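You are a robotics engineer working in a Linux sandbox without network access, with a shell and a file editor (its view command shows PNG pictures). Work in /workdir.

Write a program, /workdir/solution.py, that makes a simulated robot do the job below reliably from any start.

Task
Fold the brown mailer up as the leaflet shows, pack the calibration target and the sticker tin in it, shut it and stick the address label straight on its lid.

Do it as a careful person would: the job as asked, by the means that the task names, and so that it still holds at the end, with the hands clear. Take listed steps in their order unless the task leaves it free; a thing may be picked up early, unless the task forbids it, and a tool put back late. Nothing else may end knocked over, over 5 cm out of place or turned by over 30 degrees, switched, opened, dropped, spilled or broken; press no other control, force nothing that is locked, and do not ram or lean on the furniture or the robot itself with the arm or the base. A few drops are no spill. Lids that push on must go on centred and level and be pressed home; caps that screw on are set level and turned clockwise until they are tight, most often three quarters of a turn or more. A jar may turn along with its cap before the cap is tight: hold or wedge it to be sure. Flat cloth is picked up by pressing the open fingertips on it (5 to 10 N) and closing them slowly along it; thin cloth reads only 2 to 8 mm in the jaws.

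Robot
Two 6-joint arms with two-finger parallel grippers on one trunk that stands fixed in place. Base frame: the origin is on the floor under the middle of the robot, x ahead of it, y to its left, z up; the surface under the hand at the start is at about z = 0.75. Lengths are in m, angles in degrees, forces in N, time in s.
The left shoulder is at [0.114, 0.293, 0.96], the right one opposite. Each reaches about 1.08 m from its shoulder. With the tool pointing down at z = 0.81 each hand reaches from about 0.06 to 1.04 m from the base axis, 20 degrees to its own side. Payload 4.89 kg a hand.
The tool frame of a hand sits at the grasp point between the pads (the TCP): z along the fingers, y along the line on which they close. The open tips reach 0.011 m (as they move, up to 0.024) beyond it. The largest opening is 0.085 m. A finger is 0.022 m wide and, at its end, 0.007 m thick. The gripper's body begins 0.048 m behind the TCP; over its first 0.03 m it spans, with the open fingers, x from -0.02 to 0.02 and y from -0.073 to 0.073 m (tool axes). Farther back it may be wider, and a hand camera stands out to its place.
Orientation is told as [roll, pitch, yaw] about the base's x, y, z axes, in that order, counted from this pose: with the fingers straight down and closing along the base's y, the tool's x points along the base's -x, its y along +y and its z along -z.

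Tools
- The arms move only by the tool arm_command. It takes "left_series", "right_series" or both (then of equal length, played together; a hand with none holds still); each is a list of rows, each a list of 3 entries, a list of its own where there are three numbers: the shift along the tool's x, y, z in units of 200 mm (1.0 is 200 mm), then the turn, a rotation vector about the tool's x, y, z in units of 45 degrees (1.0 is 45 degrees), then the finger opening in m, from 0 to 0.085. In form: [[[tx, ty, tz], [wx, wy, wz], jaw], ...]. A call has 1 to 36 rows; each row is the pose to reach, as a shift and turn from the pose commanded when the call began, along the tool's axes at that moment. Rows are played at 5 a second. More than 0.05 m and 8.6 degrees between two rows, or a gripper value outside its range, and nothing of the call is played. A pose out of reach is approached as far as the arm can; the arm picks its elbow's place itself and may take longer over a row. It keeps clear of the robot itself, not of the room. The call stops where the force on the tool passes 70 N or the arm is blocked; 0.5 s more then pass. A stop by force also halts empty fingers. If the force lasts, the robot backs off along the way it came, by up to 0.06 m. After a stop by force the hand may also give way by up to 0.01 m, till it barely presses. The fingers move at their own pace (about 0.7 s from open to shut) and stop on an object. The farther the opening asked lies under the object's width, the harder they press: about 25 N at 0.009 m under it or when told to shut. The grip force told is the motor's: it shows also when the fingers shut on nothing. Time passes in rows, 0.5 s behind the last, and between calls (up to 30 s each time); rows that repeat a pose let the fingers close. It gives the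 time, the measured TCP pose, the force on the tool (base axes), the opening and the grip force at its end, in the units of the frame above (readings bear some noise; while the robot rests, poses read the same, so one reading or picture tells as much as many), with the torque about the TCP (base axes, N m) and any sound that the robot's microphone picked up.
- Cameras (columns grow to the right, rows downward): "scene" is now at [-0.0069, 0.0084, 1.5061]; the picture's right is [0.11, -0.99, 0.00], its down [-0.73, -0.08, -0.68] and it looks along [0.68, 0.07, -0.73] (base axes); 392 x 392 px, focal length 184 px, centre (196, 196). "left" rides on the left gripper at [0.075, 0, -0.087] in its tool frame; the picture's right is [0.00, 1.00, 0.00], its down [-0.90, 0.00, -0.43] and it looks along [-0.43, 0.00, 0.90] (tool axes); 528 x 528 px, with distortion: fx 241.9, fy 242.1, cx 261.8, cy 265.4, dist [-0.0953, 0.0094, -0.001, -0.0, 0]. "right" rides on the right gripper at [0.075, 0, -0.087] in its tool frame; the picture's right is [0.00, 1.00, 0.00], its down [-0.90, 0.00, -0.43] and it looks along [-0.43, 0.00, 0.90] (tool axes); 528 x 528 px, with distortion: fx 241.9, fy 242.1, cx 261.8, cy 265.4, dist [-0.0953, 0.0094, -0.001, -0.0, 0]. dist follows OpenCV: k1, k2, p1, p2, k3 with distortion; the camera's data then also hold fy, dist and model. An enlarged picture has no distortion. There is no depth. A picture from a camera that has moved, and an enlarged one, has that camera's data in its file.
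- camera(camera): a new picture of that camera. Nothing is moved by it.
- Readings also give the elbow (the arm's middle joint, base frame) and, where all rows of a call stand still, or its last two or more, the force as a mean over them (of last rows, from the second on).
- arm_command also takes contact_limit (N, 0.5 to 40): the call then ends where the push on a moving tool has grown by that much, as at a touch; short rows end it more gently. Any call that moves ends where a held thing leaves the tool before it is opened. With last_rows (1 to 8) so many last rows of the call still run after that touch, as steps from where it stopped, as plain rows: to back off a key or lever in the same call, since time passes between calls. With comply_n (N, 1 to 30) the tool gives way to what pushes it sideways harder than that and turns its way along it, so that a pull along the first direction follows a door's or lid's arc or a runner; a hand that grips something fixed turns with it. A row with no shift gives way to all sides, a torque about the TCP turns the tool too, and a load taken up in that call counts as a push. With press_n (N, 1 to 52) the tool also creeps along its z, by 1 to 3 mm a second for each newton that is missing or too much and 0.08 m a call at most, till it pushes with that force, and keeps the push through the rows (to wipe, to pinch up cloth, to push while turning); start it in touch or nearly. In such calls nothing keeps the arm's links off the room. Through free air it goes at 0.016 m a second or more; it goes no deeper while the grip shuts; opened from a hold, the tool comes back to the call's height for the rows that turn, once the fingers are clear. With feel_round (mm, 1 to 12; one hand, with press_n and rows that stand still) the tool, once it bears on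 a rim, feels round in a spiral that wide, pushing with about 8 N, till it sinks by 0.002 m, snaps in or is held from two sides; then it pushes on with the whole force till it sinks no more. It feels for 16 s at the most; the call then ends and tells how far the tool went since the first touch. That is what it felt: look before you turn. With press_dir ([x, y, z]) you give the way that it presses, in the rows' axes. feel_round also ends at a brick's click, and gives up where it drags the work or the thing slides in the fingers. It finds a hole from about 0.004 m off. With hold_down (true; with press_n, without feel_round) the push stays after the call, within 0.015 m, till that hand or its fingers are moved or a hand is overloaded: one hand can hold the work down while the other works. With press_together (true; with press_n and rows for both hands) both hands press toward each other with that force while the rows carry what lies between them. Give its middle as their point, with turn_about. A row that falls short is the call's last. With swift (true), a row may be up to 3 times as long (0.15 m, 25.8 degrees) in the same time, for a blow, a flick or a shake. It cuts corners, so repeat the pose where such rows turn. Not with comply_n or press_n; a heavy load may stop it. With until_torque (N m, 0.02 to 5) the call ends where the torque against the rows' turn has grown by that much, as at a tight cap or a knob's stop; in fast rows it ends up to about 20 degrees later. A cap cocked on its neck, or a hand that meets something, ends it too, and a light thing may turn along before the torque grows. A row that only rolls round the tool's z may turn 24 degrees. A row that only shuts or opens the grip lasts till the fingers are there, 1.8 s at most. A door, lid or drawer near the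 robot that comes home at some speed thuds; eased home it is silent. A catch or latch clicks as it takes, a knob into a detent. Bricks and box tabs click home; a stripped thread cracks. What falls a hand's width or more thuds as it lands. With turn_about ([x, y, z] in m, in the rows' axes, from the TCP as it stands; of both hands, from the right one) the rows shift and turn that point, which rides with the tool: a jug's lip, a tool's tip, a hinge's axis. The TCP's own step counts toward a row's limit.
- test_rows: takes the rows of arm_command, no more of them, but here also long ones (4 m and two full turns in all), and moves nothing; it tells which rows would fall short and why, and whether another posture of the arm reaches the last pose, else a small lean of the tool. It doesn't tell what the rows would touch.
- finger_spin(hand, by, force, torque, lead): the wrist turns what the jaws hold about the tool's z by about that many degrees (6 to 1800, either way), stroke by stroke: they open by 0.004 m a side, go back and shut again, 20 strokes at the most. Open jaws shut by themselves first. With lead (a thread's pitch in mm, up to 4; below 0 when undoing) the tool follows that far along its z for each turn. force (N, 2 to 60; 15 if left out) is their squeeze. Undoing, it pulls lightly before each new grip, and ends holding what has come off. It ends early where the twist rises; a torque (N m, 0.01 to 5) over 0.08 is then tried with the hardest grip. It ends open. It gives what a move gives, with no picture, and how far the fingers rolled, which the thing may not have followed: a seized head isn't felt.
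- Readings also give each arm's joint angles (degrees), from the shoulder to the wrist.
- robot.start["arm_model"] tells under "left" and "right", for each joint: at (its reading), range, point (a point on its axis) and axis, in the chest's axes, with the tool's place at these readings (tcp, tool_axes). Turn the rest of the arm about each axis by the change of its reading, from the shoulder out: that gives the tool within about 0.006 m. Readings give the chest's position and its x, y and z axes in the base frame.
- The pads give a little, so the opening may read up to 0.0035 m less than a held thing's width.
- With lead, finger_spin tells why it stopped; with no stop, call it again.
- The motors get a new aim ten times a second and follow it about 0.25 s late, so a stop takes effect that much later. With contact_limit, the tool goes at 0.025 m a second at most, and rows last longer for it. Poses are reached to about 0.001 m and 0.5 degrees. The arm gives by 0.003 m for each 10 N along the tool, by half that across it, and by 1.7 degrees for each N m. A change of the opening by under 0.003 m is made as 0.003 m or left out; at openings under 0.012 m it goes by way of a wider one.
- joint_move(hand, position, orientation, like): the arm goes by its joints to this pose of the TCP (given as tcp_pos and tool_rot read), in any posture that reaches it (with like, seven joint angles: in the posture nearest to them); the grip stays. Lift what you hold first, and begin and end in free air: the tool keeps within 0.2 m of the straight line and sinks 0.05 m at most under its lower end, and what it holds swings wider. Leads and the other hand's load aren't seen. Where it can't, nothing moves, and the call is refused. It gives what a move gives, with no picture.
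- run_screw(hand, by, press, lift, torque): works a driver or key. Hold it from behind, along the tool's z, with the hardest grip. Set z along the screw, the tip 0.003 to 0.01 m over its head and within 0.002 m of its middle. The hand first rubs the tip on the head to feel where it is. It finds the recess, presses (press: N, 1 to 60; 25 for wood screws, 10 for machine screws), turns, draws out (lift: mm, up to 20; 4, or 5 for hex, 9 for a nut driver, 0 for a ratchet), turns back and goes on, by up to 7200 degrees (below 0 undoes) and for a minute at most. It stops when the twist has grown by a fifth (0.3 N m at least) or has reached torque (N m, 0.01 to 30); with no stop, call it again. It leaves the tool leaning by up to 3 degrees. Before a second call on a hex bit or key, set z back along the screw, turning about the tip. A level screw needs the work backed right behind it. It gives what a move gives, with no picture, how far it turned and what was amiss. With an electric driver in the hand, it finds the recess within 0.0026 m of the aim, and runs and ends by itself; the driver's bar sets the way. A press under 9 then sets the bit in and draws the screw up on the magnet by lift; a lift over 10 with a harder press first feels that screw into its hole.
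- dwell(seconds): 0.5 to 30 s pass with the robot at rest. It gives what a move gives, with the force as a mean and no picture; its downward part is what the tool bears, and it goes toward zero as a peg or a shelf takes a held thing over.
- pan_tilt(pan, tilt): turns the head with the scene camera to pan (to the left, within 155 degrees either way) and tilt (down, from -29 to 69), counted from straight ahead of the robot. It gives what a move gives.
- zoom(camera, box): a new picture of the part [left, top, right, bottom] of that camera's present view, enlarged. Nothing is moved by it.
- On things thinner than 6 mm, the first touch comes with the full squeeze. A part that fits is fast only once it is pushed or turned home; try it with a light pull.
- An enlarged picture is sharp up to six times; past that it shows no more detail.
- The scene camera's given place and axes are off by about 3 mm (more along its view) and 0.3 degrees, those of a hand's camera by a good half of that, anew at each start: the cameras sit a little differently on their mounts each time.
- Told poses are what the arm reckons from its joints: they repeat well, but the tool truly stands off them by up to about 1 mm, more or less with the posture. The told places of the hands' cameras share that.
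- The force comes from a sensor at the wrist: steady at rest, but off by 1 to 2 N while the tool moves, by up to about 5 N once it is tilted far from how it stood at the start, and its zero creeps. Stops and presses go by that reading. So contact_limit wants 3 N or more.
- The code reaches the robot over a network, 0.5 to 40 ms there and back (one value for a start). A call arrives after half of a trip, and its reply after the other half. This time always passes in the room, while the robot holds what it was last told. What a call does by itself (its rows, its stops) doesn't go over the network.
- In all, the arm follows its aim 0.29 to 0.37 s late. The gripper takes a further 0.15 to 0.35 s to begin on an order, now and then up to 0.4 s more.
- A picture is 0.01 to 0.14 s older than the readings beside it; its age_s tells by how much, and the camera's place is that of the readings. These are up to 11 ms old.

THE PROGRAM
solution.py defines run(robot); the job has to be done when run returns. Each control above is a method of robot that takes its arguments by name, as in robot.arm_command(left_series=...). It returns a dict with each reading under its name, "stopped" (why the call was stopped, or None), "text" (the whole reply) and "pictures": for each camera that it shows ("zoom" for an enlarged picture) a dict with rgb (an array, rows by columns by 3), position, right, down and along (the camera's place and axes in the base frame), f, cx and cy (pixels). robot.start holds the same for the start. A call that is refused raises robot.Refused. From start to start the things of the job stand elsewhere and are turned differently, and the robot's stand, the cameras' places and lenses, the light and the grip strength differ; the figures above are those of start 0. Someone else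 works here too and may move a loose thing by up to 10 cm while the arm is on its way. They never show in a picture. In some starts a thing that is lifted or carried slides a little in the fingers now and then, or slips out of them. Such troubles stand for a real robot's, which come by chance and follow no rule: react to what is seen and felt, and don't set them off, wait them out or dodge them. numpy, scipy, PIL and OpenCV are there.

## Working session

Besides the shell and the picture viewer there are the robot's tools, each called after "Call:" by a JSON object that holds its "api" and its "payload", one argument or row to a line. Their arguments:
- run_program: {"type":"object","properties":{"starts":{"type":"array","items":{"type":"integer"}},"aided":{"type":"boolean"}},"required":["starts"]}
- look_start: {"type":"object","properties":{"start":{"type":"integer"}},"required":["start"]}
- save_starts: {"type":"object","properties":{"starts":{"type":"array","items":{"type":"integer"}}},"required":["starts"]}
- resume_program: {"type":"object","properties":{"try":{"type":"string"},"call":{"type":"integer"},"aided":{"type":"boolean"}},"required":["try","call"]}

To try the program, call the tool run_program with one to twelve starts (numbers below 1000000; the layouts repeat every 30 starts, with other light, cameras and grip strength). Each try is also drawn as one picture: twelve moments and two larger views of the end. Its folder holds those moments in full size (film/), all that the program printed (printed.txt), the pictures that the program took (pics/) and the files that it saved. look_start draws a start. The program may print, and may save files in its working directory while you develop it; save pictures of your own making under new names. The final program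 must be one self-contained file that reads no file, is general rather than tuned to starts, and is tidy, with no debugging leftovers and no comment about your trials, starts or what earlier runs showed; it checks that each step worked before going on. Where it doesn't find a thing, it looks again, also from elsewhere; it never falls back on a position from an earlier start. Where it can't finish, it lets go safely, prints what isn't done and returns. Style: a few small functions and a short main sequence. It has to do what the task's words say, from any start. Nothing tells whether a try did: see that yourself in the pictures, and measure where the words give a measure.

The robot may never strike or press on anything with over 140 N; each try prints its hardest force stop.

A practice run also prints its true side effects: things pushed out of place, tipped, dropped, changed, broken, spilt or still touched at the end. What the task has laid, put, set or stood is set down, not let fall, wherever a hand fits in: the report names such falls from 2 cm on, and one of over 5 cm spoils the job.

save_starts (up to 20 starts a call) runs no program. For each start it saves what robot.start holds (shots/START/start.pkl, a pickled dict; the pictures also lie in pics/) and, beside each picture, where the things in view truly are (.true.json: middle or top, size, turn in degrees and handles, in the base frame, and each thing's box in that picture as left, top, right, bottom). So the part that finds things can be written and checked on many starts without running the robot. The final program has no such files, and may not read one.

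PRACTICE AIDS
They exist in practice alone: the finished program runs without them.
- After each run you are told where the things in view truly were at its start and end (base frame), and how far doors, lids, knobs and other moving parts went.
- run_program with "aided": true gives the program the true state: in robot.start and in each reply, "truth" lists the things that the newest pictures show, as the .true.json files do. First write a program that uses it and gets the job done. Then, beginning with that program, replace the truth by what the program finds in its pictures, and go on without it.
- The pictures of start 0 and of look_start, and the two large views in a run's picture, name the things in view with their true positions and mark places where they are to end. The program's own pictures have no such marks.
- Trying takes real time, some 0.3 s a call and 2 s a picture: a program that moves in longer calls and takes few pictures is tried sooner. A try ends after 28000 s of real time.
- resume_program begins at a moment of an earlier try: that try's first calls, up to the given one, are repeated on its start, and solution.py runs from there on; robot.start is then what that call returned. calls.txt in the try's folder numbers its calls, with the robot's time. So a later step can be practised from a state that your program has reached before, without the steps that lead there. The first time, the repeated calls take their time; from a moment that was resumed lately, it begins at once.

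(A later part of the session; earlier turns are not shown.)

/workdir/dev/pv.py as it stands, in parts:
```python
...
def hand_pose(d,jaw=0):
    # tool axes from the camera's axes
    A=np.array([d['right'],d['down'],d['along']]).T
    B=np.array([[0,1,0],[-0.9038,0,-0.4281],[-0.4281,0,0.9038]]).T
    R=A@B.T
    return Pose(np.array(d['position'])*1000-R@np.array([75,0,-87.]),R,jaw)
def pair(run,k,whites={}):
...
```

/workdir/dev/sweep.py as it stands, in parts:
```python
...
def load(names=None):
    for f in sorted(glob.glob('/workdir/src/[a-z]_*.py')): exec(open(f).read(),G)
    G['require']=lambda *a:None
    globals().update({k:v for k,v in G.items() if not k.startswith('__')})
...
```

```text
truly, parts that move: brown mailer right front ear turns from 90 (shut) to 0 (open) degrees: -0 at the start, -9.6 to 112.7 on the way, 89.4 at the end; brown mailer right inner wall turns from 90 (shut) to 0 (open) degrees: -0 at the start, -0 to 103.3 on the way, 93.4 at the end; brown mailer right wall top turns from 90 (shut) to 0 (open) degrees: -0 at the start, -0.8 to 91.7 on the way, 85.9 at the end; brown mailer right outer wall turns from 90 (shut) to 0 (open) degrees: -0 at the start, -0 to 90.4 on the way, 89.5 at the end; brown mailer left inner wall turns from 90 (shut) to 0 (open) degrees: -0 at the start, -0 to 102.5 on the way, 89.8 at the end; brown mailer front wall turns from 90 (shut) to 0 (open) degrees: 0 at the start, -1.5 to 139.4 on the way, 89.3 at the end; brown mailer left wall top turns from 90 (shut) to 0 (open) degrees: -0 at the start, -0 to 98.2 on the way, 89.5 at the end; brown mailer right back ear turns from 90 (shut) to 0 (open) degrees: 0 at the start, -29.2 to 114 on the way, 89.5 at the end
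The mailer is folded, packed, shut and labelled.

start 219: the program ran to its end; ended at 533 s after 283 calls; force stops 0; side effects: none; picture: runs/075_start219/film.png
truly, at the start (base frame, m): brown mailer middle [0.556, 0.105, 0.751], turned -85.0 degrees; calibration target middle [0.642, 0.429, 0.766], turned -32.0 degrees; brown mailer inside top [0.56, 0.105, 0.753], turned -85.0 degrees; sticker tin middle [0.693, 0.498, 0.766], turned -44.0 degrees; address label middle [0.606, -0.26, 0.825], turned -113.0 degrees; brown mailer right inner wall middle [0.572, -0.076, 0.751], turned to -0.0 degrees (shut 90.0, open 0.0); brown mailer right wall top middle [0.569, -0.044, 0.751], turned to -0.0 degrees (shut 90.0, open 0.0); brown mailer right outer wall middle [0.566, -0.012, 0.751], turned to -0.0 degrees (shut 90.0, open 0.0); brown mailer right front ear middle [0.487, -0.009, 0.751], turned to -0.0 degrees (shut 90.0, open 0.0); brown mailer right back ear middle [0.644, 0.005, 0.751], turned to 0.0 degrees (shut 90.0, open 0.0); label feeder middle [0.663, -0.283, 0.787], turned -113.0 degrees; brown mailer right lid wing middle [0.724, 0.021, 0.751], turned to 0.0 degrees (shut 90.0, open 0.0); brown mailer front wall middle [0.476, 0.098, 0.751], turned to 0.0 degrees (shut 90.0, open 0.0); brown mailer back wall middle [0.636, 0.112, 0.751], turned to -0.0 degrees (shut 90.0, open 0.0); kitting board middle [0.665, 0.46, 0.754], turned -37.0 degrees; brown mailer lid middle [0.715, 0.119, 0.751], turned to -0.0 degrees (shut 90.0, open 0.0)
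truly, at the end (base frame, m): address label middle [0.502, 0.04, 0.809], turned -90.0 degrees; brown mailer right wall top middle [0.503, -0.026, 0.81], turned to 87.1 degrees (shut 90.0, open 0.0); brown mailer left wall top middle [0.503, 0.145, 0.81], turned to 88.8 degrees (shut 90.0, open 0.0); brown mailer right lid wing middle [0.504, -0.015, 0.786], turned to 96.3 degrees (shut 90.0, open 0.0); brown mailer left lid wing middle [0.504, 0.135, 0.786], turned to 94.0 degrees (shut 90.0, open 0.0); brown mailer right outer wall middle [0.503, -0.029, 0.781], turned to 89.5 degrees (shut 90.0, open 0.0); brown mailer left outer wall middle [0.503, 0.148, 0.781], turned to 89.5 degrees (shut 90.0, open 0.0); brown mailer right inner wall middle [0.503, -0.022, 0.782], turned to 92.2 degrees (shut 90.0, open 0.0); brown mailer left inner wall middle [0.503, 0.141, 0.781], turned to 90.5 degrees (shut 90.0, open 0.0); brown mailer lid middle [0.503, 0.06, 0.807], turned to 91.5 degrees (shut 90.0, open 0.0); brown mailer back wall middle [0.554, 0.06, 0.781], turned to 91.2 degrees (shut 90.0, open 0.0); brown mailer front wall middle [0.451, 0.06, 0.78], turned to 89.3 degrees (shut 90.0, open 0.0); brown mailer tuck flap middle [0.454, 0.06, 0.779], turned to 88.0 degrees (shut 90.0, open 0.0); label feeder middle [0.663, -0.283, 0.787], turned -113.0 degrees; kitting board middle [0.665, 0.46, 0.754], turned -37.0 degrees
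truly, parts that move: brown mailer right inner wall turns from 90 (shut) to 0 (open) degrees: -0 at the start, -0 to 110.1 on the way, 92.2 at the end; brown mailer right wall top turns from 90 (shut) to 0 (open) degrees: -0 at the start, -1 to 94.6 on the way, 87.1 at the end; brown mailer right outer wall turns from 90 (shut) to 0 (open) degrees: -0 at the start, -0 to 90.4 on the way, 89.5 at the end; brown mailer right front ear turns from 90 (shut) to 0 (open) degrees: -0 at the start, -10.5 to 115.8 on the way, 89.4 at the end; brown mailer right back ear turns from 90 (shut) to 0 (open) degrees: 0 at the start, -32.7 to 115.1 on the way, 89.5 at the end; brown mailer right lid wing turns from 90 (shut) to 0 (open) degrees: 0 at the start, 0 to 168.6 on the way, 96.3 at the end; brown mailer front wall turns from 90 (shut) to 0 (open) degrees: 0 at the start, -0.5 to 139.8 on the way, 89.3 at the end; brown mailer back wall turns from 90 (shut) to 0 (open) degrees: -0 at the start, -0 to 149.6 on the way, 91.2 at the end
The mailer is folded, packed, shut and labelled.

start 220: the program ran to its end; ended at 535 s after 284 calls; force stops 0; side effects: none; picture: runs/075_start220/film.png
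truly, at the start (base frame, m): brown mailer middle [0.723, -0.086, 0.751], turned -124.0 degrees; calibration target middle [0.744, 0.297, 0.766], turned 120.0 degrees; brown mailer inside top [0.726, -0.088, 0.753], turned -124.0 degrees; sticker tin middle [0.666, 0.261, 0.766], turned 108.0 degrees; address label middle [0.69, -0.391, 0.825], turned -63.0 degrees; brown mailer right inner wall middle [0.623, -0.237, 0.751], turned to -0.0 degrees (shut 90.0, open 0.0); brown mailer right wall top middle [0.64, -0.211, 0.751], turned to -0.0 degrees (shut 90.0, open 0.0); brown mailer right outer wall middle [0.658, -0.184, 0.751], turned to -0.0 degrees (shut 90.0, open 0.0); label feeder middle [0.744, -0.362, 0.787], turned -63.0 degrees; brown mailer right front ear middle [0.598, -0.132, 0.751], turned to -0.0 degrees (shut 90.0, open 0.0); brown mailer right back ear middle [0.729, -0.219, 0.751], turned to 0.0 degrees (shut 90.0, open 0.0); kitting board middle [0.709, 0.281, 0.754], turned 115.0 degrees; brown mailer right lid wing middle [0.802, -0.256, 0.751], turned to 0.0 degrees (shut 90.0, open 0.0); brown mailer front wall middle [0.656, -0.042, 0.751], turned to 0.0 degrees (shut 90.0, open 0.0); brown mailer back wall middle [0.79, -0.131, 0.751], turned to -0.0 degrees (shut 90.0, open 0.0); brown mailer lid middle [0.856, -0.174, 0.751], turned to -0.0 degrees (shut 90.0, open 0.0)
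truly, at the end (base frame, m): address label middle [0.65, -0.076, 0.809], turned -90.0 degrees; brown mailer left wall top middle [0.651, 0.031, 0.81], turned to 89.1 degrees (shut 90.0, open 0.0); brown mailer right wall top middle [0.652, -0.139, 0.81], turned to 85.2 degrees (shut 90.0, open 0.0); brown mailer left lid wing middle [0.652, 0.02, 0.786], turned to 97.0 degrees (shut 90.0, open 0.0); brown mailer right lid wing middle [0.653, -0.129, 0.786], turned to 94.9 degrees (shut 90.0, open 0.0); brown mailer left outer wall middle [0.651, 0.034, 0.781], turned to 89.5 degrees (shut 90.0, open 0.0); brown mailer right outer wall middle [0.652, -0.143, 0.781], turned to 89.5 degrees (shut 90.0, open 0.0); brown mailer left inner wall middle [0.651, 0.027, 0.781], turned to 90.2 degrees (shut 90.0, open 0.0); brown mailer right inner wall middle [0.652, -0.136, 0.782], turned to 94.0 degrees (shut 90.0, open 0.0); brown mailer lid middle [0.652, -0.054, 0.807], turned to 91.5 degrees (shut 90.0, open 0.0); brown mailer front wall middle [0.6, -0.055, 0.78], turned to 89.3 degrees (shut 90.0, open 0.0); brown mailer tuck flap middle [0.603, -0.055, 0.779], turned to 88.0 degrees (shut 90.0, open 0.0); brown mailer back wall middle [0.702, -0.054, 0.781], turned to 91.1 degrees (shut 90.0, open 0.0); label feeder middle [0.744, -0.362, 0.787], turned -63.0 degrees; kitting board middle [0.709, 0.281, 0.754], turned 115.0 degrees
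truly, parts that move: brown mailer right inner wall turns from 90 (shut) to 0 (open) degrees: -0 at the start, -0 to 109.5 on the way, 94 at the end; brown mailer right wall top turns from 90 (shut) to 0 (open) degrees: -0 at the start, -1 to 93.7 on the way, 85.2 at the end; brown mailer right outer wall turns from 90 (shut) to 0 (open) degrees: -0 at the start, -0 to 90.4 on the way, 89.5 at the end; brown mailer right front ear turns from 90 (shut) to 0 (open) degrees: -0 at the start, -12.1 to 112.5 on the way, 89.4 at the end; brown mailer right back ear turns from 90 (shut) to 0 (open) degrees: 0 at the start, -35.2 to 131.4 on the way, 89.5 at the end; brown mailer right lid wing turns from 90 (shut) to 0 (open) degrees: 0 at the start, 0 to 166.3 on the way, 94.9 at the end; brown mailer front wall turns from 90 (shut) to 0 (open) degrees: 0 at the start, 0 to 140.6 on the way, 89.3 at the end; brown mailer back wall turns from 90 (shut) to 0 (open) degrees: -0 at the start, -0 to 150.2 on the way, 91.1 at the end
The mailer is folded, packed, shut and labelled.

start 221: the program ran to its end; ended at 559 s after 291 calls; force stops 0; side effects: none; picture: runs/075_start221/film.png
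truly, at the start (base frame, m): brown mailer middle [0.554, 0.001, 0.751], turned -53.0 degrees; calibration target middle [0.544, 0.431, 0.766], turned -99.0 degrees; brown mailer inside top [0.557, 0.003, 0.753], turned -53.0 degrees; sticker tin middle [0.628, 0.41, 0.766], turned -111.0 degrees; address label middle [0.486, -0.265, 0.825], turned -80.0 degrees; brown mailer right outer wall middle [0.624, -0.093, 0.751], turned to -0.0 degrees (shut 90.0, open 0.0); brown mailer right front ear middle [0.555, -0.133, 0.751], turned to -0.0 degrees (shut 90.0, open 0.0); brown mailer right wall top middle [0.644, -0.119, 0.751], turned to -0.0 degrees (shut 90.0, open 0.0); label feeder middle [0.546, -0.254, 0.787], turned -80.0 degrees; brown mailer right inner wall middle [0.663, -0.144, 0.751], turned to -0.0 degrees (shut 90.0, open 0.0); brown mailer front wall middle [0.49, -0.047, 0.751], turned to 0.0 degrees (shut 90.0, open 0.0); brown mailer right back ear middle [0.681, -0.037, 0.751], turned to 0.0 degrees (shut 90.0, open 0.0); kitting board middle [0.581, 0.422, 0.754], turned -104.0 degrees; brown mailer back wall middle [0.618, 0.049, 0.751], turned to -0.0 degrees (shut 90.0, open 0.0); brown mailer right lid wing middle [0.74, 0.019, 0.751], turned to 0.0 degrees (shut 90.0, open 0.0); brown mailer left front ear middle [0.426, 0.039, 0.751], turned to -0.0 degrees (shut 90.0, open 0.0)
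truly, at the end (base frame, m): address label middle [0.468, 0.059, 0.809], turned -89.0 degrees; brown mailer right wall top middle [0.468, -0.005, 0.81], turned to 89.5 degrees (shut 90.0, open 0.0); brown mailer left wall top middle [0.466, 0.165, 0.809], turned to 93.7 degrees (shut 90.0, open 0.0); brown mailer right lid wing middle [0.469, 0.004, 0.786], turned to 94.3 degrees (shut 90.0, open 0.0); brown mailer left lid wing middle [0.467, 0.155, 0.786], turned to 94.9 degrees (shut 90.0, open 0.0); brown mailer right outer wall middle [0.468, -0.009, 0.781], turned to 89.5 degrees (shut 90.0, open 0.0); brown mailer left outer wall middle [0.466, 0.168, 0.781], turned to 89.5 degrees (shut 90.0, open 0.0); brown mailer right inner wall middle [0.468, -0.002, 0.781], turned to 89.8 degrees (shut 90.0, open 0.0); brown mailer left inner wall middle [0.466, 0.161, 0.781], turned to 85.5 degrees (shut 90.0, open 0.0); brown mailer lid middle [0.467, 0.08, 0.807], turned to 91.5 degrees (shut 90.0, open 0.0); brown mailer back wall middle [0.518, 0.08, 0.781], turned to 91.1 degrees (shut 90.0, open 0.0); brown mailer front wall middle [0.415, 0.079, 0.78], turned to 89.3 degrees (shut 90.0, open 0.0); brown mailer tuck flap middle [0.418, 0.079, 0.779], turned to 88.0 degrees (shut 90.0, open 0.0); label feeder middle [0.546, -0.254, 0.787], turned -80.0 degrees; kitting board middle [0.581, 0.422, 0.754], turned -104.0 degrees
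truly, parts that move: brown mailer right outer wall turns from 90 (shut) to 0 (open) degrees: -0 at the start, -0 to 90.4 on the way, 89.5 at the end; brown mailer right front ear turns from 90 (shut) to 0 (open) degrees: -0 at the start, -13.7 to 111 on the way, 89.4 at the end; brown mailer right wall top turns from 90 (shut) to 0 (open) degrees: -0 at the start, -0.9 to 97.2 on the way, 89.5 at the end; brown mailer right inner wall turns from 90 (shut) to 0 (open) degrees: -0 at the start, -0 to 100.6 on the way, 89.8 at the end; brown mailer front wall turns from 90 (shut) to 0 (open) degrees: 0 at the start, 0 to 141.4 on the way, 89.3 at the end; brown mailer right back ear turns from 90 (shut) to 0 (open) degrees: 0 at the start, -30 to 116.9 on the way, 89.5 at the end; brown mailer back wall turns from 90 (shut) to 0 (open) degrees: -0 at the start, -0 to 148.9 on the way, 91.1 at the end; brown mailer right lid wing turns from 90 (shut) to 0 (open) degrees: 0 at the start, 0 to 165.6 on the way, 94.3 at the end
The mailer is folded, packed, shut and labelled.

start 222: the program ran to its end; ended at 557 s after 282 calls; force stops 0; side effects: none; picture: runs/075_start222/film.png
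truly, at the start (base frame, m): brown mailer middle [0.64, 0.171, 0.751], turned -131.0 degrees; calibration target middle [0.634, 0.509, 0.766], turned 109.0 degrees; brown mailer inside top [0.643, 0.168, 0.753], turned -131.0 degrees; sticker tin middle [0.551, 0.488, 0.766], turned 97.0 degrees; address label middle [0.533, -0.278, 0.825], turned -70.0 degrees; kitting board middle [0.597, 0.499, 0.754], turned 104.0 degrees; brown mailer right inner wall middle [0.522, 0.033, 0.751], turned to -0.0 degrees (shut 90.0, open 0.0); brown mailer right wall top middle [0.542, 0.057, 0.751], turned to -0.0 degrees (shut 90.0, open 0.0); brown mailer right back ear middle [0.63, 0.038, 0.751], turned to 0.0 degrees (shut 90.0, open 0.0); brown mailer right outer wall middle [0.563, 0.081, 0.751], turned to -0.0 degrees (shut 90.0, open 0.0); brown mailer right lid wing middle [0.697, -0.008, 0.751], turned to 0.0 degrees (shut 90.0, open 0.0); brown mailer left front ear middle [0.65, 0.304, 0.751], turned to -0.0 degrees (shut 90.0, open 0.0); brown mailer right front ear middle [0.51, 0.14, 0.751], turned to -0.0 degrees (shut 90.0, open 0.0); label feeder middle [0.591, -0.258, 0.787], turned -70.0 degrees; brown mailer back wall middle [0.701, 0.118, 0.751], turned to -0.0 degrees (shut 90.0, open 0.0); brown mailer front wall middle [0.579, 0.223, 0.751], turned to 0.0 degrees (shut 90.0, open 0.0)
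truly, at the end (base frame, m): address label middle [0.501, 0.056, 0.809], turned -90.0 degrees; brown mailer right wall top middle [0.501, -0.009, 0.81], turned to 88.3 degrees (shut 90.0, open 0.0); brown mailer left wall top middle [0.5, 0.162, 0.81], turned to 88.3 degrees (shut 90.0, open 0.0); brown mailer right lid wing middle [0.502, 0.002, 0.786], turned to 95.9 degrees (shut 90.0, open 0.0); brown mailer left lid wing middle [0.502, 0.152, 0.786], turned to 94.8 degrees (shut 90.0, open 0.0); brown mailer right outer wall middle [0.501, -0.012, 0.781], turned to 89.5 degrees (shut 90.0, open 0.0); brown mailer left outer wall middle [0.5, 0.165, 0.781], turned to 89.5 degrees (shut 90.0, open 0.0); brown mailer right inner wall middle [0.501, -0.005, 0.782], turned to 91.0 degrees (shut 90.0, open 0.0); brown mailer left inner wall middle [0.501, 0.158, 0.782], turned to 91.0 degrees (shut 90.0, open 0.0); brown mailer lid middle [0.501, 0.077, 0.807], turned to 91.5 degrees (shut 90.0, open 0.0); brown mailer back wall middle [0.552, 0.077, 0.781], turned to 91.1 degrees (shut 90.0, open 0.0); brown mailer front wall middle [0.449, 0.076, 0.78], turned to 89.3 degrees (shut 90.0, open 0.0); brown mailer tuck flap middle [0.452, 0.076, 0.779], turned to 88.0 degrees (shut 90.0, open 0.0); label feeder middle [0.591, -0.258, 0.787], turned -70.0 degrees; kitting board middle [0.597, 0.499, 0.754], turned 104.0 degrees
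truly, parts that move: brown mailer right inner wall turns from 90 (shut) to 0 (open) degrees: -0 at the start, -0 to 110.1 on the way, 91 at the end; brown mailer right wall top turns from 90 (shut) to 0 (open) degrees: -0 at the start, -0.9 to 96.8 on the way, 88.3 at the end; brown mailer right back ear turns from 90 (shut) to 0 (open) degrees: 0 at the start, -38.8 to 115.5 on the way, 89.4 at the end; brown mailer right outer wall turns from 90 (shut) to 0 (open) degrees: -0 at the start, -0 to 90.4 on the way, 89.5 at the end; brown mailer right lid wing turns from 90 (shut) to 0 (open) degrees: 0 at the start, 0 to 168.1 on the way, 95.9 at the end; brown mailer left front ear turns from 90 (shut) to 0 (open) degrees: -0 at the start, -8.5 to 115.2 on the way, 89.4 at the end; brown mailer right front ear turns from 90 (shut) to 0 (open) degrees: -0 at the start, -8.5 to 116.7 on the way, 89.4 at the end; brown mailer back wall turns from 90 (shut) to 0 (open) degrees: -0 at the start, -0 to 151.1 on the way, 91.1 at the end
The mailer is folded, packed, shut and labelled.

start 223: the program ran to its end; ended at 576 s after 303 calls; force stops 0; side effects: none; picture: runs/075_start223/film.png
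truly, at the start (base frame, m): brown mailer middle [0.609, 0.066, 0.751], turned -160.0 degrees; calibration target middle [0.73, 0.447, 0.766], turned -178.0 degrees; brown mailer inside top [0.61, 0.062, 0.753], turned -160.0 degrees; sticker tin middle [0.725, 0.361, 0.766], turned 170.0 degrees; address label middle [0.517, -0.327, 0.825], turned -103.0 degrees; kitting board middle [0.727, 0.409, 0.754], turned 177.0 degrees; brown mailer front wall middle [0.581, 0.141, 0.751], turned to 0.0 degrees (shut 90.0, open 0.0); brown mailer left front ear middle [0.682, 0.177, 0.751], turned to -0.0 degrees (shut 90.0, open 0.0); brown mailer right front ear middle [0.481, 0.103, 0.751], turned to -0.0 degrees (shut 90.0, open 0.0); brown mailer right lid wing middle [0.571, -0.118, 0.751], turned to 0.0 degrees (shut 90.0, open 0.0); label feeder middle [0.576, -0.341, 0.787], turned -103.0 degrees; brown mailer right back ear middle [0.535, -0.045, 0.751], turned to 0.0 degrees (shut 90.0, open 0.0); brown mailer left outer wall middle [0.719, 0.106, 0.751], turned to -0.0 degrees (shut 90.0, open 0.0); brown mailer lid middle [0.663, -0.084, 0.751], turned to -0.0 degrees (shut 90.0, open 0.0); brown mailer tuck flap middle [0.689, -0.155, 0.751], turned to -0.0 degrees (shut 90.0, open 0.0); brown mailer left wall top middle [0.749, 0.117, 0.751], turned to -0.0 degrees (shut 90.0, open 0.0)
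truly, at the end (base frame, m): address label middle [0.502, 0.039, 0.809], turned -88.0 degrees; brown mailer left wall top middle [0.499, 0.145, 0.809], turned to 90.5 degrees (shut 90.0, open 0.0); brown mailer right wall top middle [0.503, -0.025, 0.81], turned to 89.3 degrees (shut 90.0, open 0.0); brown mailer left lid wing middle [0.5, 0.135, 0.786], turned to 94.0 degrees (shut 90.0, open 0.0); brown mailer right lid wing middle [0.503, -0.015, 0.786], turned to 96.1 degrees (shut 90.0, open 0.0); brown mailer left outer wall middle [0.499, 0.148, 0.781], turned to 89.5 degrees (shut 90.0, open 0.0); brown mailer right outer wall middle [0.503, -0.029, 0.781], turned to 89.5 degrees (shut 90.0, open 0.0); brown mailer left inner wall middle [0.499, 0.141, 0.781], turned to 88.7 degrees (shut 90.0, open 0.0); brown mailer right inner wall middle [0.502, -0.021, 0.781], turned to 90.0 degrees (shut 90.0, open 0.0); brown mailer lid middle [0.501, 0.06, 0.807], turned to 91.5 degrees (shut 90.0, open 0.0); brown mailer back wall middle [0.552, 0.061, 0.781], turned to 91.2 degrees (shut 90.0, open 0.0); brown mailer front wall middle [0.449, 0.059, 0.78], turned to 89.3 degrees (shut 90.0, open 0.0); brown mailer tuck flap middle [0.452, 0.059, 0.779], turned to 88.0 degrees (shut 90.0, open 0.0); label feeder middle [0.576, -0.341, 0.787], turned -103.0 degrees; kitting board middle [0.727, 0.409, 0.754], turned 177.0 degrees
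truly, parts that move: brown mailer front wall turns from 90 (shut) to 0 (open) degrees: 0 at the start, -1.5 to 139.5 on the way, 89.3 at the end; brown mailer left front ear turns from 90 (shut) to 0 (open) degrees: -0 at the start, -9.8 to 117.3 on the way, 89.4 at the end; brown mailer right front ear turns from 90 (shut) to 0 (open) degrees: -0 at the start, -9.8 to 112.1 on the way, 89.4 at the end; brown mailer right lid wing turns from 90 (shut) to 0 (open) degrees: 0 at the start, 0 to 168.3 on the way, 96.1 at the end; brown mailer right back ear turns from 90 (shut) to 0 (open) degrees: 0 at the start, -37.5 to 113 on the way, 89.4 at the end; brown mailer left outer wall turns from 90 (shut) to 0 (open) degrees: -0 at the start, -0 to 90.4 on the way, 89.5 at the end; brown mailer lid turns from 90 (shut) to 0 (open) degrees: -0 at the start, -0.6 to 91.5 on the way, 91.5 at the end; brown mailer tuck flap turns from 90 (shut) to 0 (open) degrees: -0 at the start, -4.1 to 109.8 on the way, 88 at the end
The mailer is folded, packed, shut and labelled.

start 224: the program ran to its end; ended at 633 s after 332 calls; force stops 0; side effects: none; picture: runs/075_start224/film.png
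truly, at the start (base frame, m): brown mailer middle [0.686, 0.135, 0.751], turned 45.0 degrees; calibration target middle [0.798, 0.499, 0.766], turned -175.0 degrees; brown mailer inside top [0.683, 0.138, 0.753], turned 45.0 degrees; sticker tin middle [0.798, 0.413, 0.766], turned 173.0 degrees; address label middle [0.624, -0.158, 0.825], turned -102.0 degrees; label feeder middle [0.684, -0.17, 0.787], turned -102.0 degrees; brown mailer left inner wall middle [0.558, 0.007, 0.751], turned to -0.0 degrees (shut 90.0, open 0.0); brown mailer left wall top middle [0.58, 0.029, 0.751], turned to -0.0 degrees (shut 90.0, open 0.0); brown mailer left front ear middle [0.666, 0.003, 0.751], turned to -0.0 degrees (shut 90.0, open 0.0); brown mailer left outer wall middle [0.603, 0.052, 0.751], turned to -0.0 degrees (shut 90.0, open 0.0); brown mailer left back ear middle [0.554, 0.115, 0.751], turned to 0.0 degrees (shut 90.0, open 0.0); brown mailer tuck flap middle [0.519, 0.301, 0.751], turned to -0.0 degrees (shut 90.0, open 0.0); brown mailer front wall middle [0.742, 0.079, 0.751], turned to 0.0 degrees (shut 90.0, open 0.0); brown mailer left lid wing middle [0.503, 0.178, 0.751], turned to 0.0 degrees (shut 90.0, open 0.0); brown mailer back wall middle [0.628, 0.192, 0.751], turned to -0.0 degrees (shut 90.0, open 0.0); brown mailer lid middle [0.572, 0.248, 0.751], turned to -0.0 degrees (shut 90.0, open 0.0)
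truly, at the end (base frame, m): address label middle [0.606, 0.171, 0.809], turned -92.0 degrees; brown mailer right wall top middle [0.606, 0.106, 0.81], turned to 86.9 degrees (shut 90.0, open 0.0); brown mailer left wall top middle [0.609, 0.277, 0.81], turned to 85.1 degrees (shut 90.0, open 0.0); brown mailer right lid wing middle [0.607, 0.117, 0.786], turned to 95.2 degrees (shut 90.0, open 0.0); brown mailer right outer wall middle [0.606, 0.103, 0.781], turned to 89.5 degrees (shut 90.0, open 0.0); brown mailer left lid wing middle [0.61, 0.267, 0.786], turned to 95.4 degrees (shut 90.0, open 0.0); brown mailer right inner wall middle [0.606, 0.11, 0.782], turned to 92.4 degrees (shut 90.0, open 0.0); brown mailer left outer wall middle [0.609, 0.28, 0.781], turned to 89.5 degrees (shut 90.0, open 0.0); brown mailer left inner wall middle [0.609, 0.273, 0.782], turned to 94.2 degrees (shut 90.0, open 0.0); brown mailer lid middle [0.608, 0.192, 0.807], turned to 91.5 degrees (shut 90.0, open 0.0); brown mailer back wall middle [0.658, 0.191, 0.781], turned to 91.2 degrees (shut 90.0, open 0.0); brown mailer front wall middle [0.556, 0.192, 0.78], turned to 89.3 degrees (shut 90.0, open 0.0); brown mailer tuck flap middle [0.559, 0.192, 0.779], turned to 88.0 degrees (shut 90.0, open 0.0); label feeder middle [0.684, -0.17, 0.787], turned -102.0 degrees; kitting board middle [0.798, 0.461, 0.754], turned -180.0 degrees
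truly, parts that move: brown mailer left inner wall turns from 90 (shut) to 0 (open) degrees: -0 at the start, -0 to 109.6 on the way, 94.2 at the end; brown mailer left wall top turns from 90 (shut) to 0 (open) degrees: -0 at the start, -0 to 98.3 on the way, 85.1 at the end; brown mailer left front ear turns from 90 (shut) to 0 (open) degrees: -0 at the start, -9 to 111.7 on the way, 89.4 at the end; brown mailer left outer wall turns from 90 (shut) to 0 (open) degrees: -0 at the start, -0 to 90.4 on the way, 89.5 at the end; brown mailer left back ear turns from 90 (shut) to 0 (open) degrees: 0 at the start, -34.2 to 112.9 on the way, 89.5 at the end; brown mailer tuck flap turns from 90 (shut) to 0 (open) degrees: -0 at the start, -0 to 105 on the way, 88 at the end; brown mailer front wall turns from 90 (shut) to 0 (open) degrees: 0 at the start, 0 to 139.1 on the way, 89.3 at the end; brown mailer left lid wing turns from 90 (shut) to 0 (open) degrees: 0 at the start, 0 to 166.9 on the way, 95.4 at the end
Backing out because the calibration target has left the fingers.
The mailer is folded, packed, shut and labelled.

start 225: the program ran to its end; ended at 559 s after 302 calls; force stops 0; side effects: none; picture: runs/075_start225/film.png
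truly, at the start (base frame, m): brown mailer middle [0.694, -0.027, 0.751], turned -117.0 degrees; calibration target middle [0.761, 0.318, 0.766], turned 98.0 degrees; brown mailer inside top [0.698, -0.028, 0.753], turned -117.0 degrees; sticker tin middle [0.675, 0.314, 0.766], turned 86.0 degrees; address label middle [0.616, -0.354, 0.825], turned -91.0 degrees; kitting board middle [0.723, 0.316, 0.754], turned 93.0 degrees; brown mailer right inner wall middle [0.613, -0.188, 0.751], turned to -0.0 degrees (shut 90.0, open 0.0); brown mailer right wall top middle [0.627, -0.16, 0.751], turned to -0.0 degrees (shut 90.0, open 0.0); brown mailer right outer wall middle [0.641, -0.131, 0.751], turned to -0.0 degrees (shut 90.0, open 0.0); brown mailer right front ear middle [0.575, -0.087, 0.751], turned to -0.0 degrees (shut 90.0, open 0.0); brown mailer right back ear middle [0.716, -0.158, 0.751], turned to 0.0 degrees (shut 90.0, open 0.0); label feeder middle [0.677, -0.355, 0.787], turned -91.0 degrees; brown mailer left inner wall middle [0.776, 0.135, 0.751], turned to -0.0 degrees (shut 90.0, open 0.0); brown mailer left front ear middle [0.672, 0.105, 0.751], turned to -0.0 degrees (shut 90.0, open 0.0); table scale tare button middle [0.844, 0.62, 0.769], slid to -0.0 (shut 0.0, open 0.002); brown mailer right lid wing middle [0.793, -0.186, 0.751], turned to 0.0 degrees (shut 90.0, open 0.0)
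truly, at the end (base frame, m): address label middle [0.606, -0.017, 0.809], turned -93.0 degrees; brown mailer right wall top middle [0.605, -0.08, 0.81], turned to 88.9 degrees (shut 90.0, open 0.0); brown mailer left wall top middle [0.612, 0.09, 0.81], turned to 87.9 degrees (shut 90.0, open 0.0); brown mailer right lid wing middle [0.607, -0.07, 0.786], turned to 95.3 degrees (shut 90.0, open 0.0); brown mailer right outer wall middle [0.605, -0.084, 0.781], turned to 89.5 degrees (shut 90.0, open 0.0); brown mailer left lid wing middle [0.613, 0.079, 0.786], turned to 95.9 degrees (shut 90.0, open 0.0); brown mailer right inner wall middle [0.605, -0.077, 0.781], turned to 90.3 degrees (shut 90.0, open 0.0); brown mailer left outer wall middle [0.612, 0.093, 0.781], turned to 89.5 degrees (shut 90.0, open 0.0); brown mailer left inner wall middle [0.612, 0.086, 0.782], turned to 91.4 degrees (shut 90.0, open 0.0); brown mailer lid middle [0.609, 0.005, 0.807], turned to 91.5 degrees (shut 90.0, open 0.0); brown mailer back wall middle [0.659, 0.003, 0.781], turned to 91.2 degrees (shut 90.0, open 0.0); brown mailer front wall middle [0.557, 0.007, 0.78], turned to 89.3 degrees (shut 90.0, open 0.0); brown mailer tuck flap middle [0.56, 0.007, 0.779], turned to 88.0 degrees (shut 90.0, open 0.0); label feeder middle [0.677, -0.355, 0.787], turned -91.0 degrees; kitting board middle [0.723, 0.316, 0.754], turned 93.0 degrees
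truly, parts that move: brown mailer right inner wall turns from 90 (shut) to 0 (open) degrees: -0 at the start, -0 to 108.8 on the way, 90.3 at the end; brown mailer right wall top turns from 90 (shut) to 0 (open) degrees: -0 at the start, -0.8 to 93.7 on the way, 88.9 at the end; brown mailer right outer wall turns from 90 (shut) to 0 (open) degrees: -0 at the start, -0 to 90.4 on the way, 89.5 at the end; brown mailer right front ear turns from 90 (shut) to 0 (open) degrees: -0 at the start, -10 to 114.6 on the way, 89.4 at the end; brown mailer right back ear turns from 90 (shut) to 0 (open) degrees: 0 at the start, -29.8 to 134.2 on the way, 89.4 at the end; brown mailer left inner wall turns from 90 (shut) to 0 (open) degrees: -0 at the start, -0 to 108.9 on the way, 91.4 at the end; brown mailer left front ear turns from 90 (shut) to 0 (open) degrees: -0 at the start, -10 to 111.6 on the way, 89.4 at the end; table scale tare button slides from 0 (shut) to 2 (open) mm: -0 at the start, -0 to -0 on the way, -0 at the end
The mailer is folded, packed, shut and labelled.

start 226: the program ran to its end; ended at 618 s after 322 calls; force stops 0; side effects: none; picture: runs/075_start226/film.png
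truly, at the start (base frame, m): brown mailer middle [0.708, -0.011, 0.751], turned 177.0 degrees; calibration target middle [0.685, 0.346, 0.766], turned 35.0 degrees; brown mailer inside top [0.707, -0.015, 0.753], turned 177.0 degrees; sticker tin middle [0.642, 0.421, 0.766], turned 23.0 degrees; address label middle [0.582, -0.338, 0.825], turned -90.0 degrees; kitting board middle [0.666, 0.379, 0.754], turned 30.0 degrees; brown mailer right lid wing middle [0.6, -0.165, 0.751], turned to 0.0 degrees (shut 90.0, open 0.0); label feeder middle [0.643, -0.338, 0.787], turned -90.0 degrees; brown mailer right back ear middle [0.596, -0.084, 0.751], turned to 0.0 degrees (shut 90.0, open 0.0); brown mailer lid middle [0.698, -0.17, 0.751], turned to -0.0 degrees (shut 90.0, open 0.0); brown mailer tuck flap middle [0.694, -0.245, 0.751], turned to -0.0 degrees (shut 90.0, open 0.0); brown mailer back wall middle [0.703, -0.092, 0.751], turned to -0.0 degrees (shut 90.0, open 0.0); brown mailer right outer wall middle [0.59, -0.004, 0.751], turned to -0.0 degrees (shut 90.0, open 0.0); brown mailer right wall top middle [0.558, -0.002, 0.751], turned to -0.0 degrees (shut 90.0, open 0.0); brown mailer right inner wall middle [0.527, -0.001, 0.751], turned to -0.0 degrees (shut 90.0, open 0.0); brown mailer left lid wing middle [0.796, -0.176, 0.751], turned to 0.0 degrees (shut 90.0, open 0.0)
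truly, at the end (base frame, m): address label middle [0.555, 0.041, 0.809], turned -92.0 degrees; brown mailer right wall top middle [0.553, -0.025, 0.81], turned to 85.5 degrees (shut 90.0, open 0.0); brown mailer left wall top middle [0.558, 0.145, 0.81], turned to 88.5 degrees (shut 90.0, open 0.0); brown mailer right lid wing middle [0.555, -0.015, 0.786], turned to 96.4 degrees (shut 90.0, open 0.0); brown mailer left lid wing middle [0.559, 0.135, 0.786], turned to 96.0 degrees (shut 90.0, open 0.0); brown mailer right outer wall middle [0.553, -0.029, 0.781], turned to 89.5 degrees (shut 90.0, open 0.0); brown mailer left outer wall middle [0.558, 0.149, 0.781], turned to 89.5 degrees (shut 90.0, open 0.0); brown mailer right inner wall middle [0.553, -0.021, 0.782], turned to 93.7 degrees (shut 90.0, open 0.0); brown mailer left inner wall middle [0.558, 0.141, 0.782], turned to 90.8 degrees (shut 90.0, open 0.0); brown mailer lid middle [0.556, 0.06, 0.807], turned to 91.5 degrees (shut 90.0, open 0.0); brown mailer back wall middle [0.606, 0.059, 0.781], turned to 91.1 degrees (shut 90.0, open 0.0); brown mailer front wall middle [0.504, 0.061, 0.78], turned to 89.3 degrees (shut 90.0, open 0.0); brown mailer tuck flap middle [0.507, 0.061, 0.779], turned to 88.0 degrees (shut 90.0, open 0.0); kitting board middle [0.666, 0.379, 0.754], turned 30.0 degrees; label feeder middle [0.643, -0.338, 0.787], turned -90.0 degrees
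truly, parts that move: brown mailer right lid wing turns from 90 (shut) to 0 (open) degrees: 0 at the start, 0 to 168.6 on the way, 96.4 at the end; brown mailer right back ear turns from 90 (shut) to 0 (open) degrees: 0 at the start, -28 to 116.8 on the way, 89.5 at the end; brown mailer lid turns from 90 (shut) to 0 (open) degrees: -0 at the start, -0.2 to 91.5 on the way, 91.5 at the end; brown mailer tuck flap turns from 90 (shut) to 0 (open) degrees: -0 at the start, -0.3 to 105.3 on the way, 88 at the end; brown mailer back wall turns from 90 (shut) to 0 (open) degrees: -0 at the start, -0 to 148.4 on the way, 91.1 at the end; brown mailer right outer wall turns from 90 (shut) to 0 (open) degrees: -0 at the start, -0 to 90.4 on the way, 89.5 at the end; brown mailer right wall top turns from 90 (shut) to 0 (open) degrees: -0 at the start, -0.8 to 91.9 on the way, 85.5 at the end; brown mailer right inner wall turns from 90 (shut) to 0 (open) degrees: -0 at the start, -0 to 110.2 on the way, 93.7 at the end
The mailer is folded, packed, shut and labelled.

start 227: the program ran to its end; ended at 552 s after 294 calls; force stops 0; side effects: none; picture: runs/075_start227/film.png
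truly, at the start (base frame, m): brown mailer middle [0.626, 0.021, 0.751], turned -65.0 degrees; calibration target middle [0.8, 0.4, 0.766], turned 143.0 degrees; brown mailer inside top [0.63, 0.023, 0.753], turned -65.0 degrees; sticker tin middle [0.743, 0.336, 0.766], turned 131.0 degrees; address label middle [0.613, -0.326, 0.825], turned -82.0 degrees; brown mailer right front ear middle [0.6, -0.11, 0.751], turned to -0.0 degrees (shut 90.0, open 0.0); brown mailer front wall middle [0.553, -0.013, 0.751], turned to 0.0 degrees (shut 90.0, open 0.0); brown mailer right outer wall middle [0.676, -0.085, 0.751], turned to -0.0 degrees (shut 90.0, open 0.0); kitting board middle [0.775, 0.372, 0.754], turned 138.0 degrees; brown mailer right wall top middle [0.69, -0.114, 0.751], turned to -0.0 degrees (shut 90.0, open 0.0); brown mailer left inner wall middle [0.548, 0.185, 0.751], turned to -0.0 degrees (shut 90.0, open 0.0); brown mailer right inner wall middle [0.704, -0.143, 0.751], turned to -0.0 degrees (shut 90.0, open 0.0); label feeder middle [0.674, -0.317, 0.787], turned -82.0 degrees; brown mailer left wall top middle [0.562, 0.157, 0.751], turned to -0.0 degrees (shut 90.0, open 0.0); brown mailer left front ear middle [0.508, 0.084, 0.751], turned to -0.0 degrees (shut 90.0, open 0.0); brown mailer right back ear middle [0.743, -0.042, 0.751], turned to 0.0 degrees (shut 90.0, open 0.0)
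truly, at the end (base frame, m): address label middle [0.56, 0.039, 0.809], turned -89.0 degrees; brown mailer left wall top middle [0.557, 0.145, 0.81], turned to 86.0 degrees (shut 90.0, open 0.0); brown mailer right wall top middle [0.561, -0.025, 0.81], turned to 87.1 degrees (shut 90.0, open 0.0); brown mailer left lid wing middle [0.558, 0.135, 0.786], turned to 95.7 degrees (shut 90.0, open 0.0); brown mailer left outer wall middle [0.557, 0.148, 0.781], turned to 89.5 degrees (shut 90.0, open 0.0); brown mailer right lid wing middle [0.562, -0.016, 0.786], turned to 93.6 degrees (shut 90.0, open 0.0); brown mailer left inner wall middle [0.557, 0.141, 0.782], turned to 93.2 degrees (shut 90.0, open 0.0); brown mailer right outer wall middle [0.561, -0.029, 0.781], turned to 89.5 degrees (shut 90.0, open 0.0); brown mailer right inner wall middle [0.561, -0.022, 0.782], turned to 92.2 degrees (shut 90.0, open 0.0); brown mailer lid middle [0.559, 0.06, 0.807], turned to 91.5 degrees (shut 90.0, open 0.0); brown mailer back wall middle [0.61, 0.061, 0.781], turned to 91.1 degrees (shut 90.0, open 0.0); brown mailer front wall middle [0.507, 0.058, 0.78], turned to 89.3 degrees (shut 90.0, open 0.0); brown mailer tuck flap middle [0.51, 0.058, 0.779], turned to 88.0 degrees (shut 90.0, open 0.0); label feeder middle [0.674, -0.317, 0.787], turned -82.0 degrees; kitting board middle [0.775, 0.372, 0.754], turned 138.0 degrees
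truly, parts that move: brown mailer right front ear turns from 90 (shut) to 0 (open) degrees: -0 at the start, -10.7 to 112.5 on the way, 89.4 at the end; brown mailer front wall turns from 90 (shut) to 0 (open) degrees: 0 at the start, -2.8 to 139.9 on the way, 89.3 at the end; brown mailer right outer wall turns from 90 (shut) to 0 (open) degrees: -0 at the start, -0.1 to 90.4 on the way, 89.5 at the end; brown mailer right wall top turns from 90 (shut) to 0 (open) degrees: -0 at the start, -0.8 to 96.6 on the way, 87.1 at the end; brown mailer left inner wall turns from 90 (shut) to 0 (open) degrees: -0 at the start, -0 to 109.6 on the way, 93.2 at the end; brown mailer right inner wall turns from 90 (shut) to 0 (open) degrees: -0 at the start, -0 to 109.6 on the way, 92.2 at the end; brown mailer left wall top turns from 90 (shut) to 0 (open) degrees: -0 at the start, -0 to 98.4 on the way, 86 at the end; brown mailer left front ear turns from 90 (shut) to 0 (open) degrees: -0 at the start, -10.7 to 116.2 on the way, 89.4 at the end
The mailer is folded, packed, shut and labelled.
```

```bash
cd /workdir; cat > dev/endm.py <<'E'
exec(open('/workdir/dev/pv.py').read())
tiles=[]
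for r in sorted(glob.glob(f'/workdir/runs/{sys.argv[1]}_start*')):
    fs=sorted(glob.glob(r+'/pics/*_right.png'))
    L=sorted(glob.glob(r+'/pics/*_left.png'))
    def crop(f):
        im=np.array(Image.open(f).convert('RGB')); return im
    # the last picture of the right camera, and the one before the wings' last check
    rs=[f for f in fs]
    k=next(i for i in range(len(rs)-1,0,-1) if json.load(open(rs[i][:-4]+'.json'))['position'][1]<-0.0 or True)
    row=[]
    both=[f for f in fs if os.path.exists(f[:-13]+'%03d_left.png'%(int(f[-13:-10])-1))]
    for f in (both[-4],both[-1]):
        im=crop(f)[130:330,250:500]
        row.append(im)
    t=np.hstack(row).copy(); cv2.putText(t,r.split('start')[-1],(4,18),0,.6,(255,0,0),2); tiles.append(t)
while len(tiles)%3: tiles.append(tiles[0]*0)
Image.fromarray(np.vstack([np.hstack(tiles[i:i+3]) for i in range(0,len(tiles),3)])).save('/tmp/end.png')
E
python3 dev/endm.py 075
```

```text
(no output)
```

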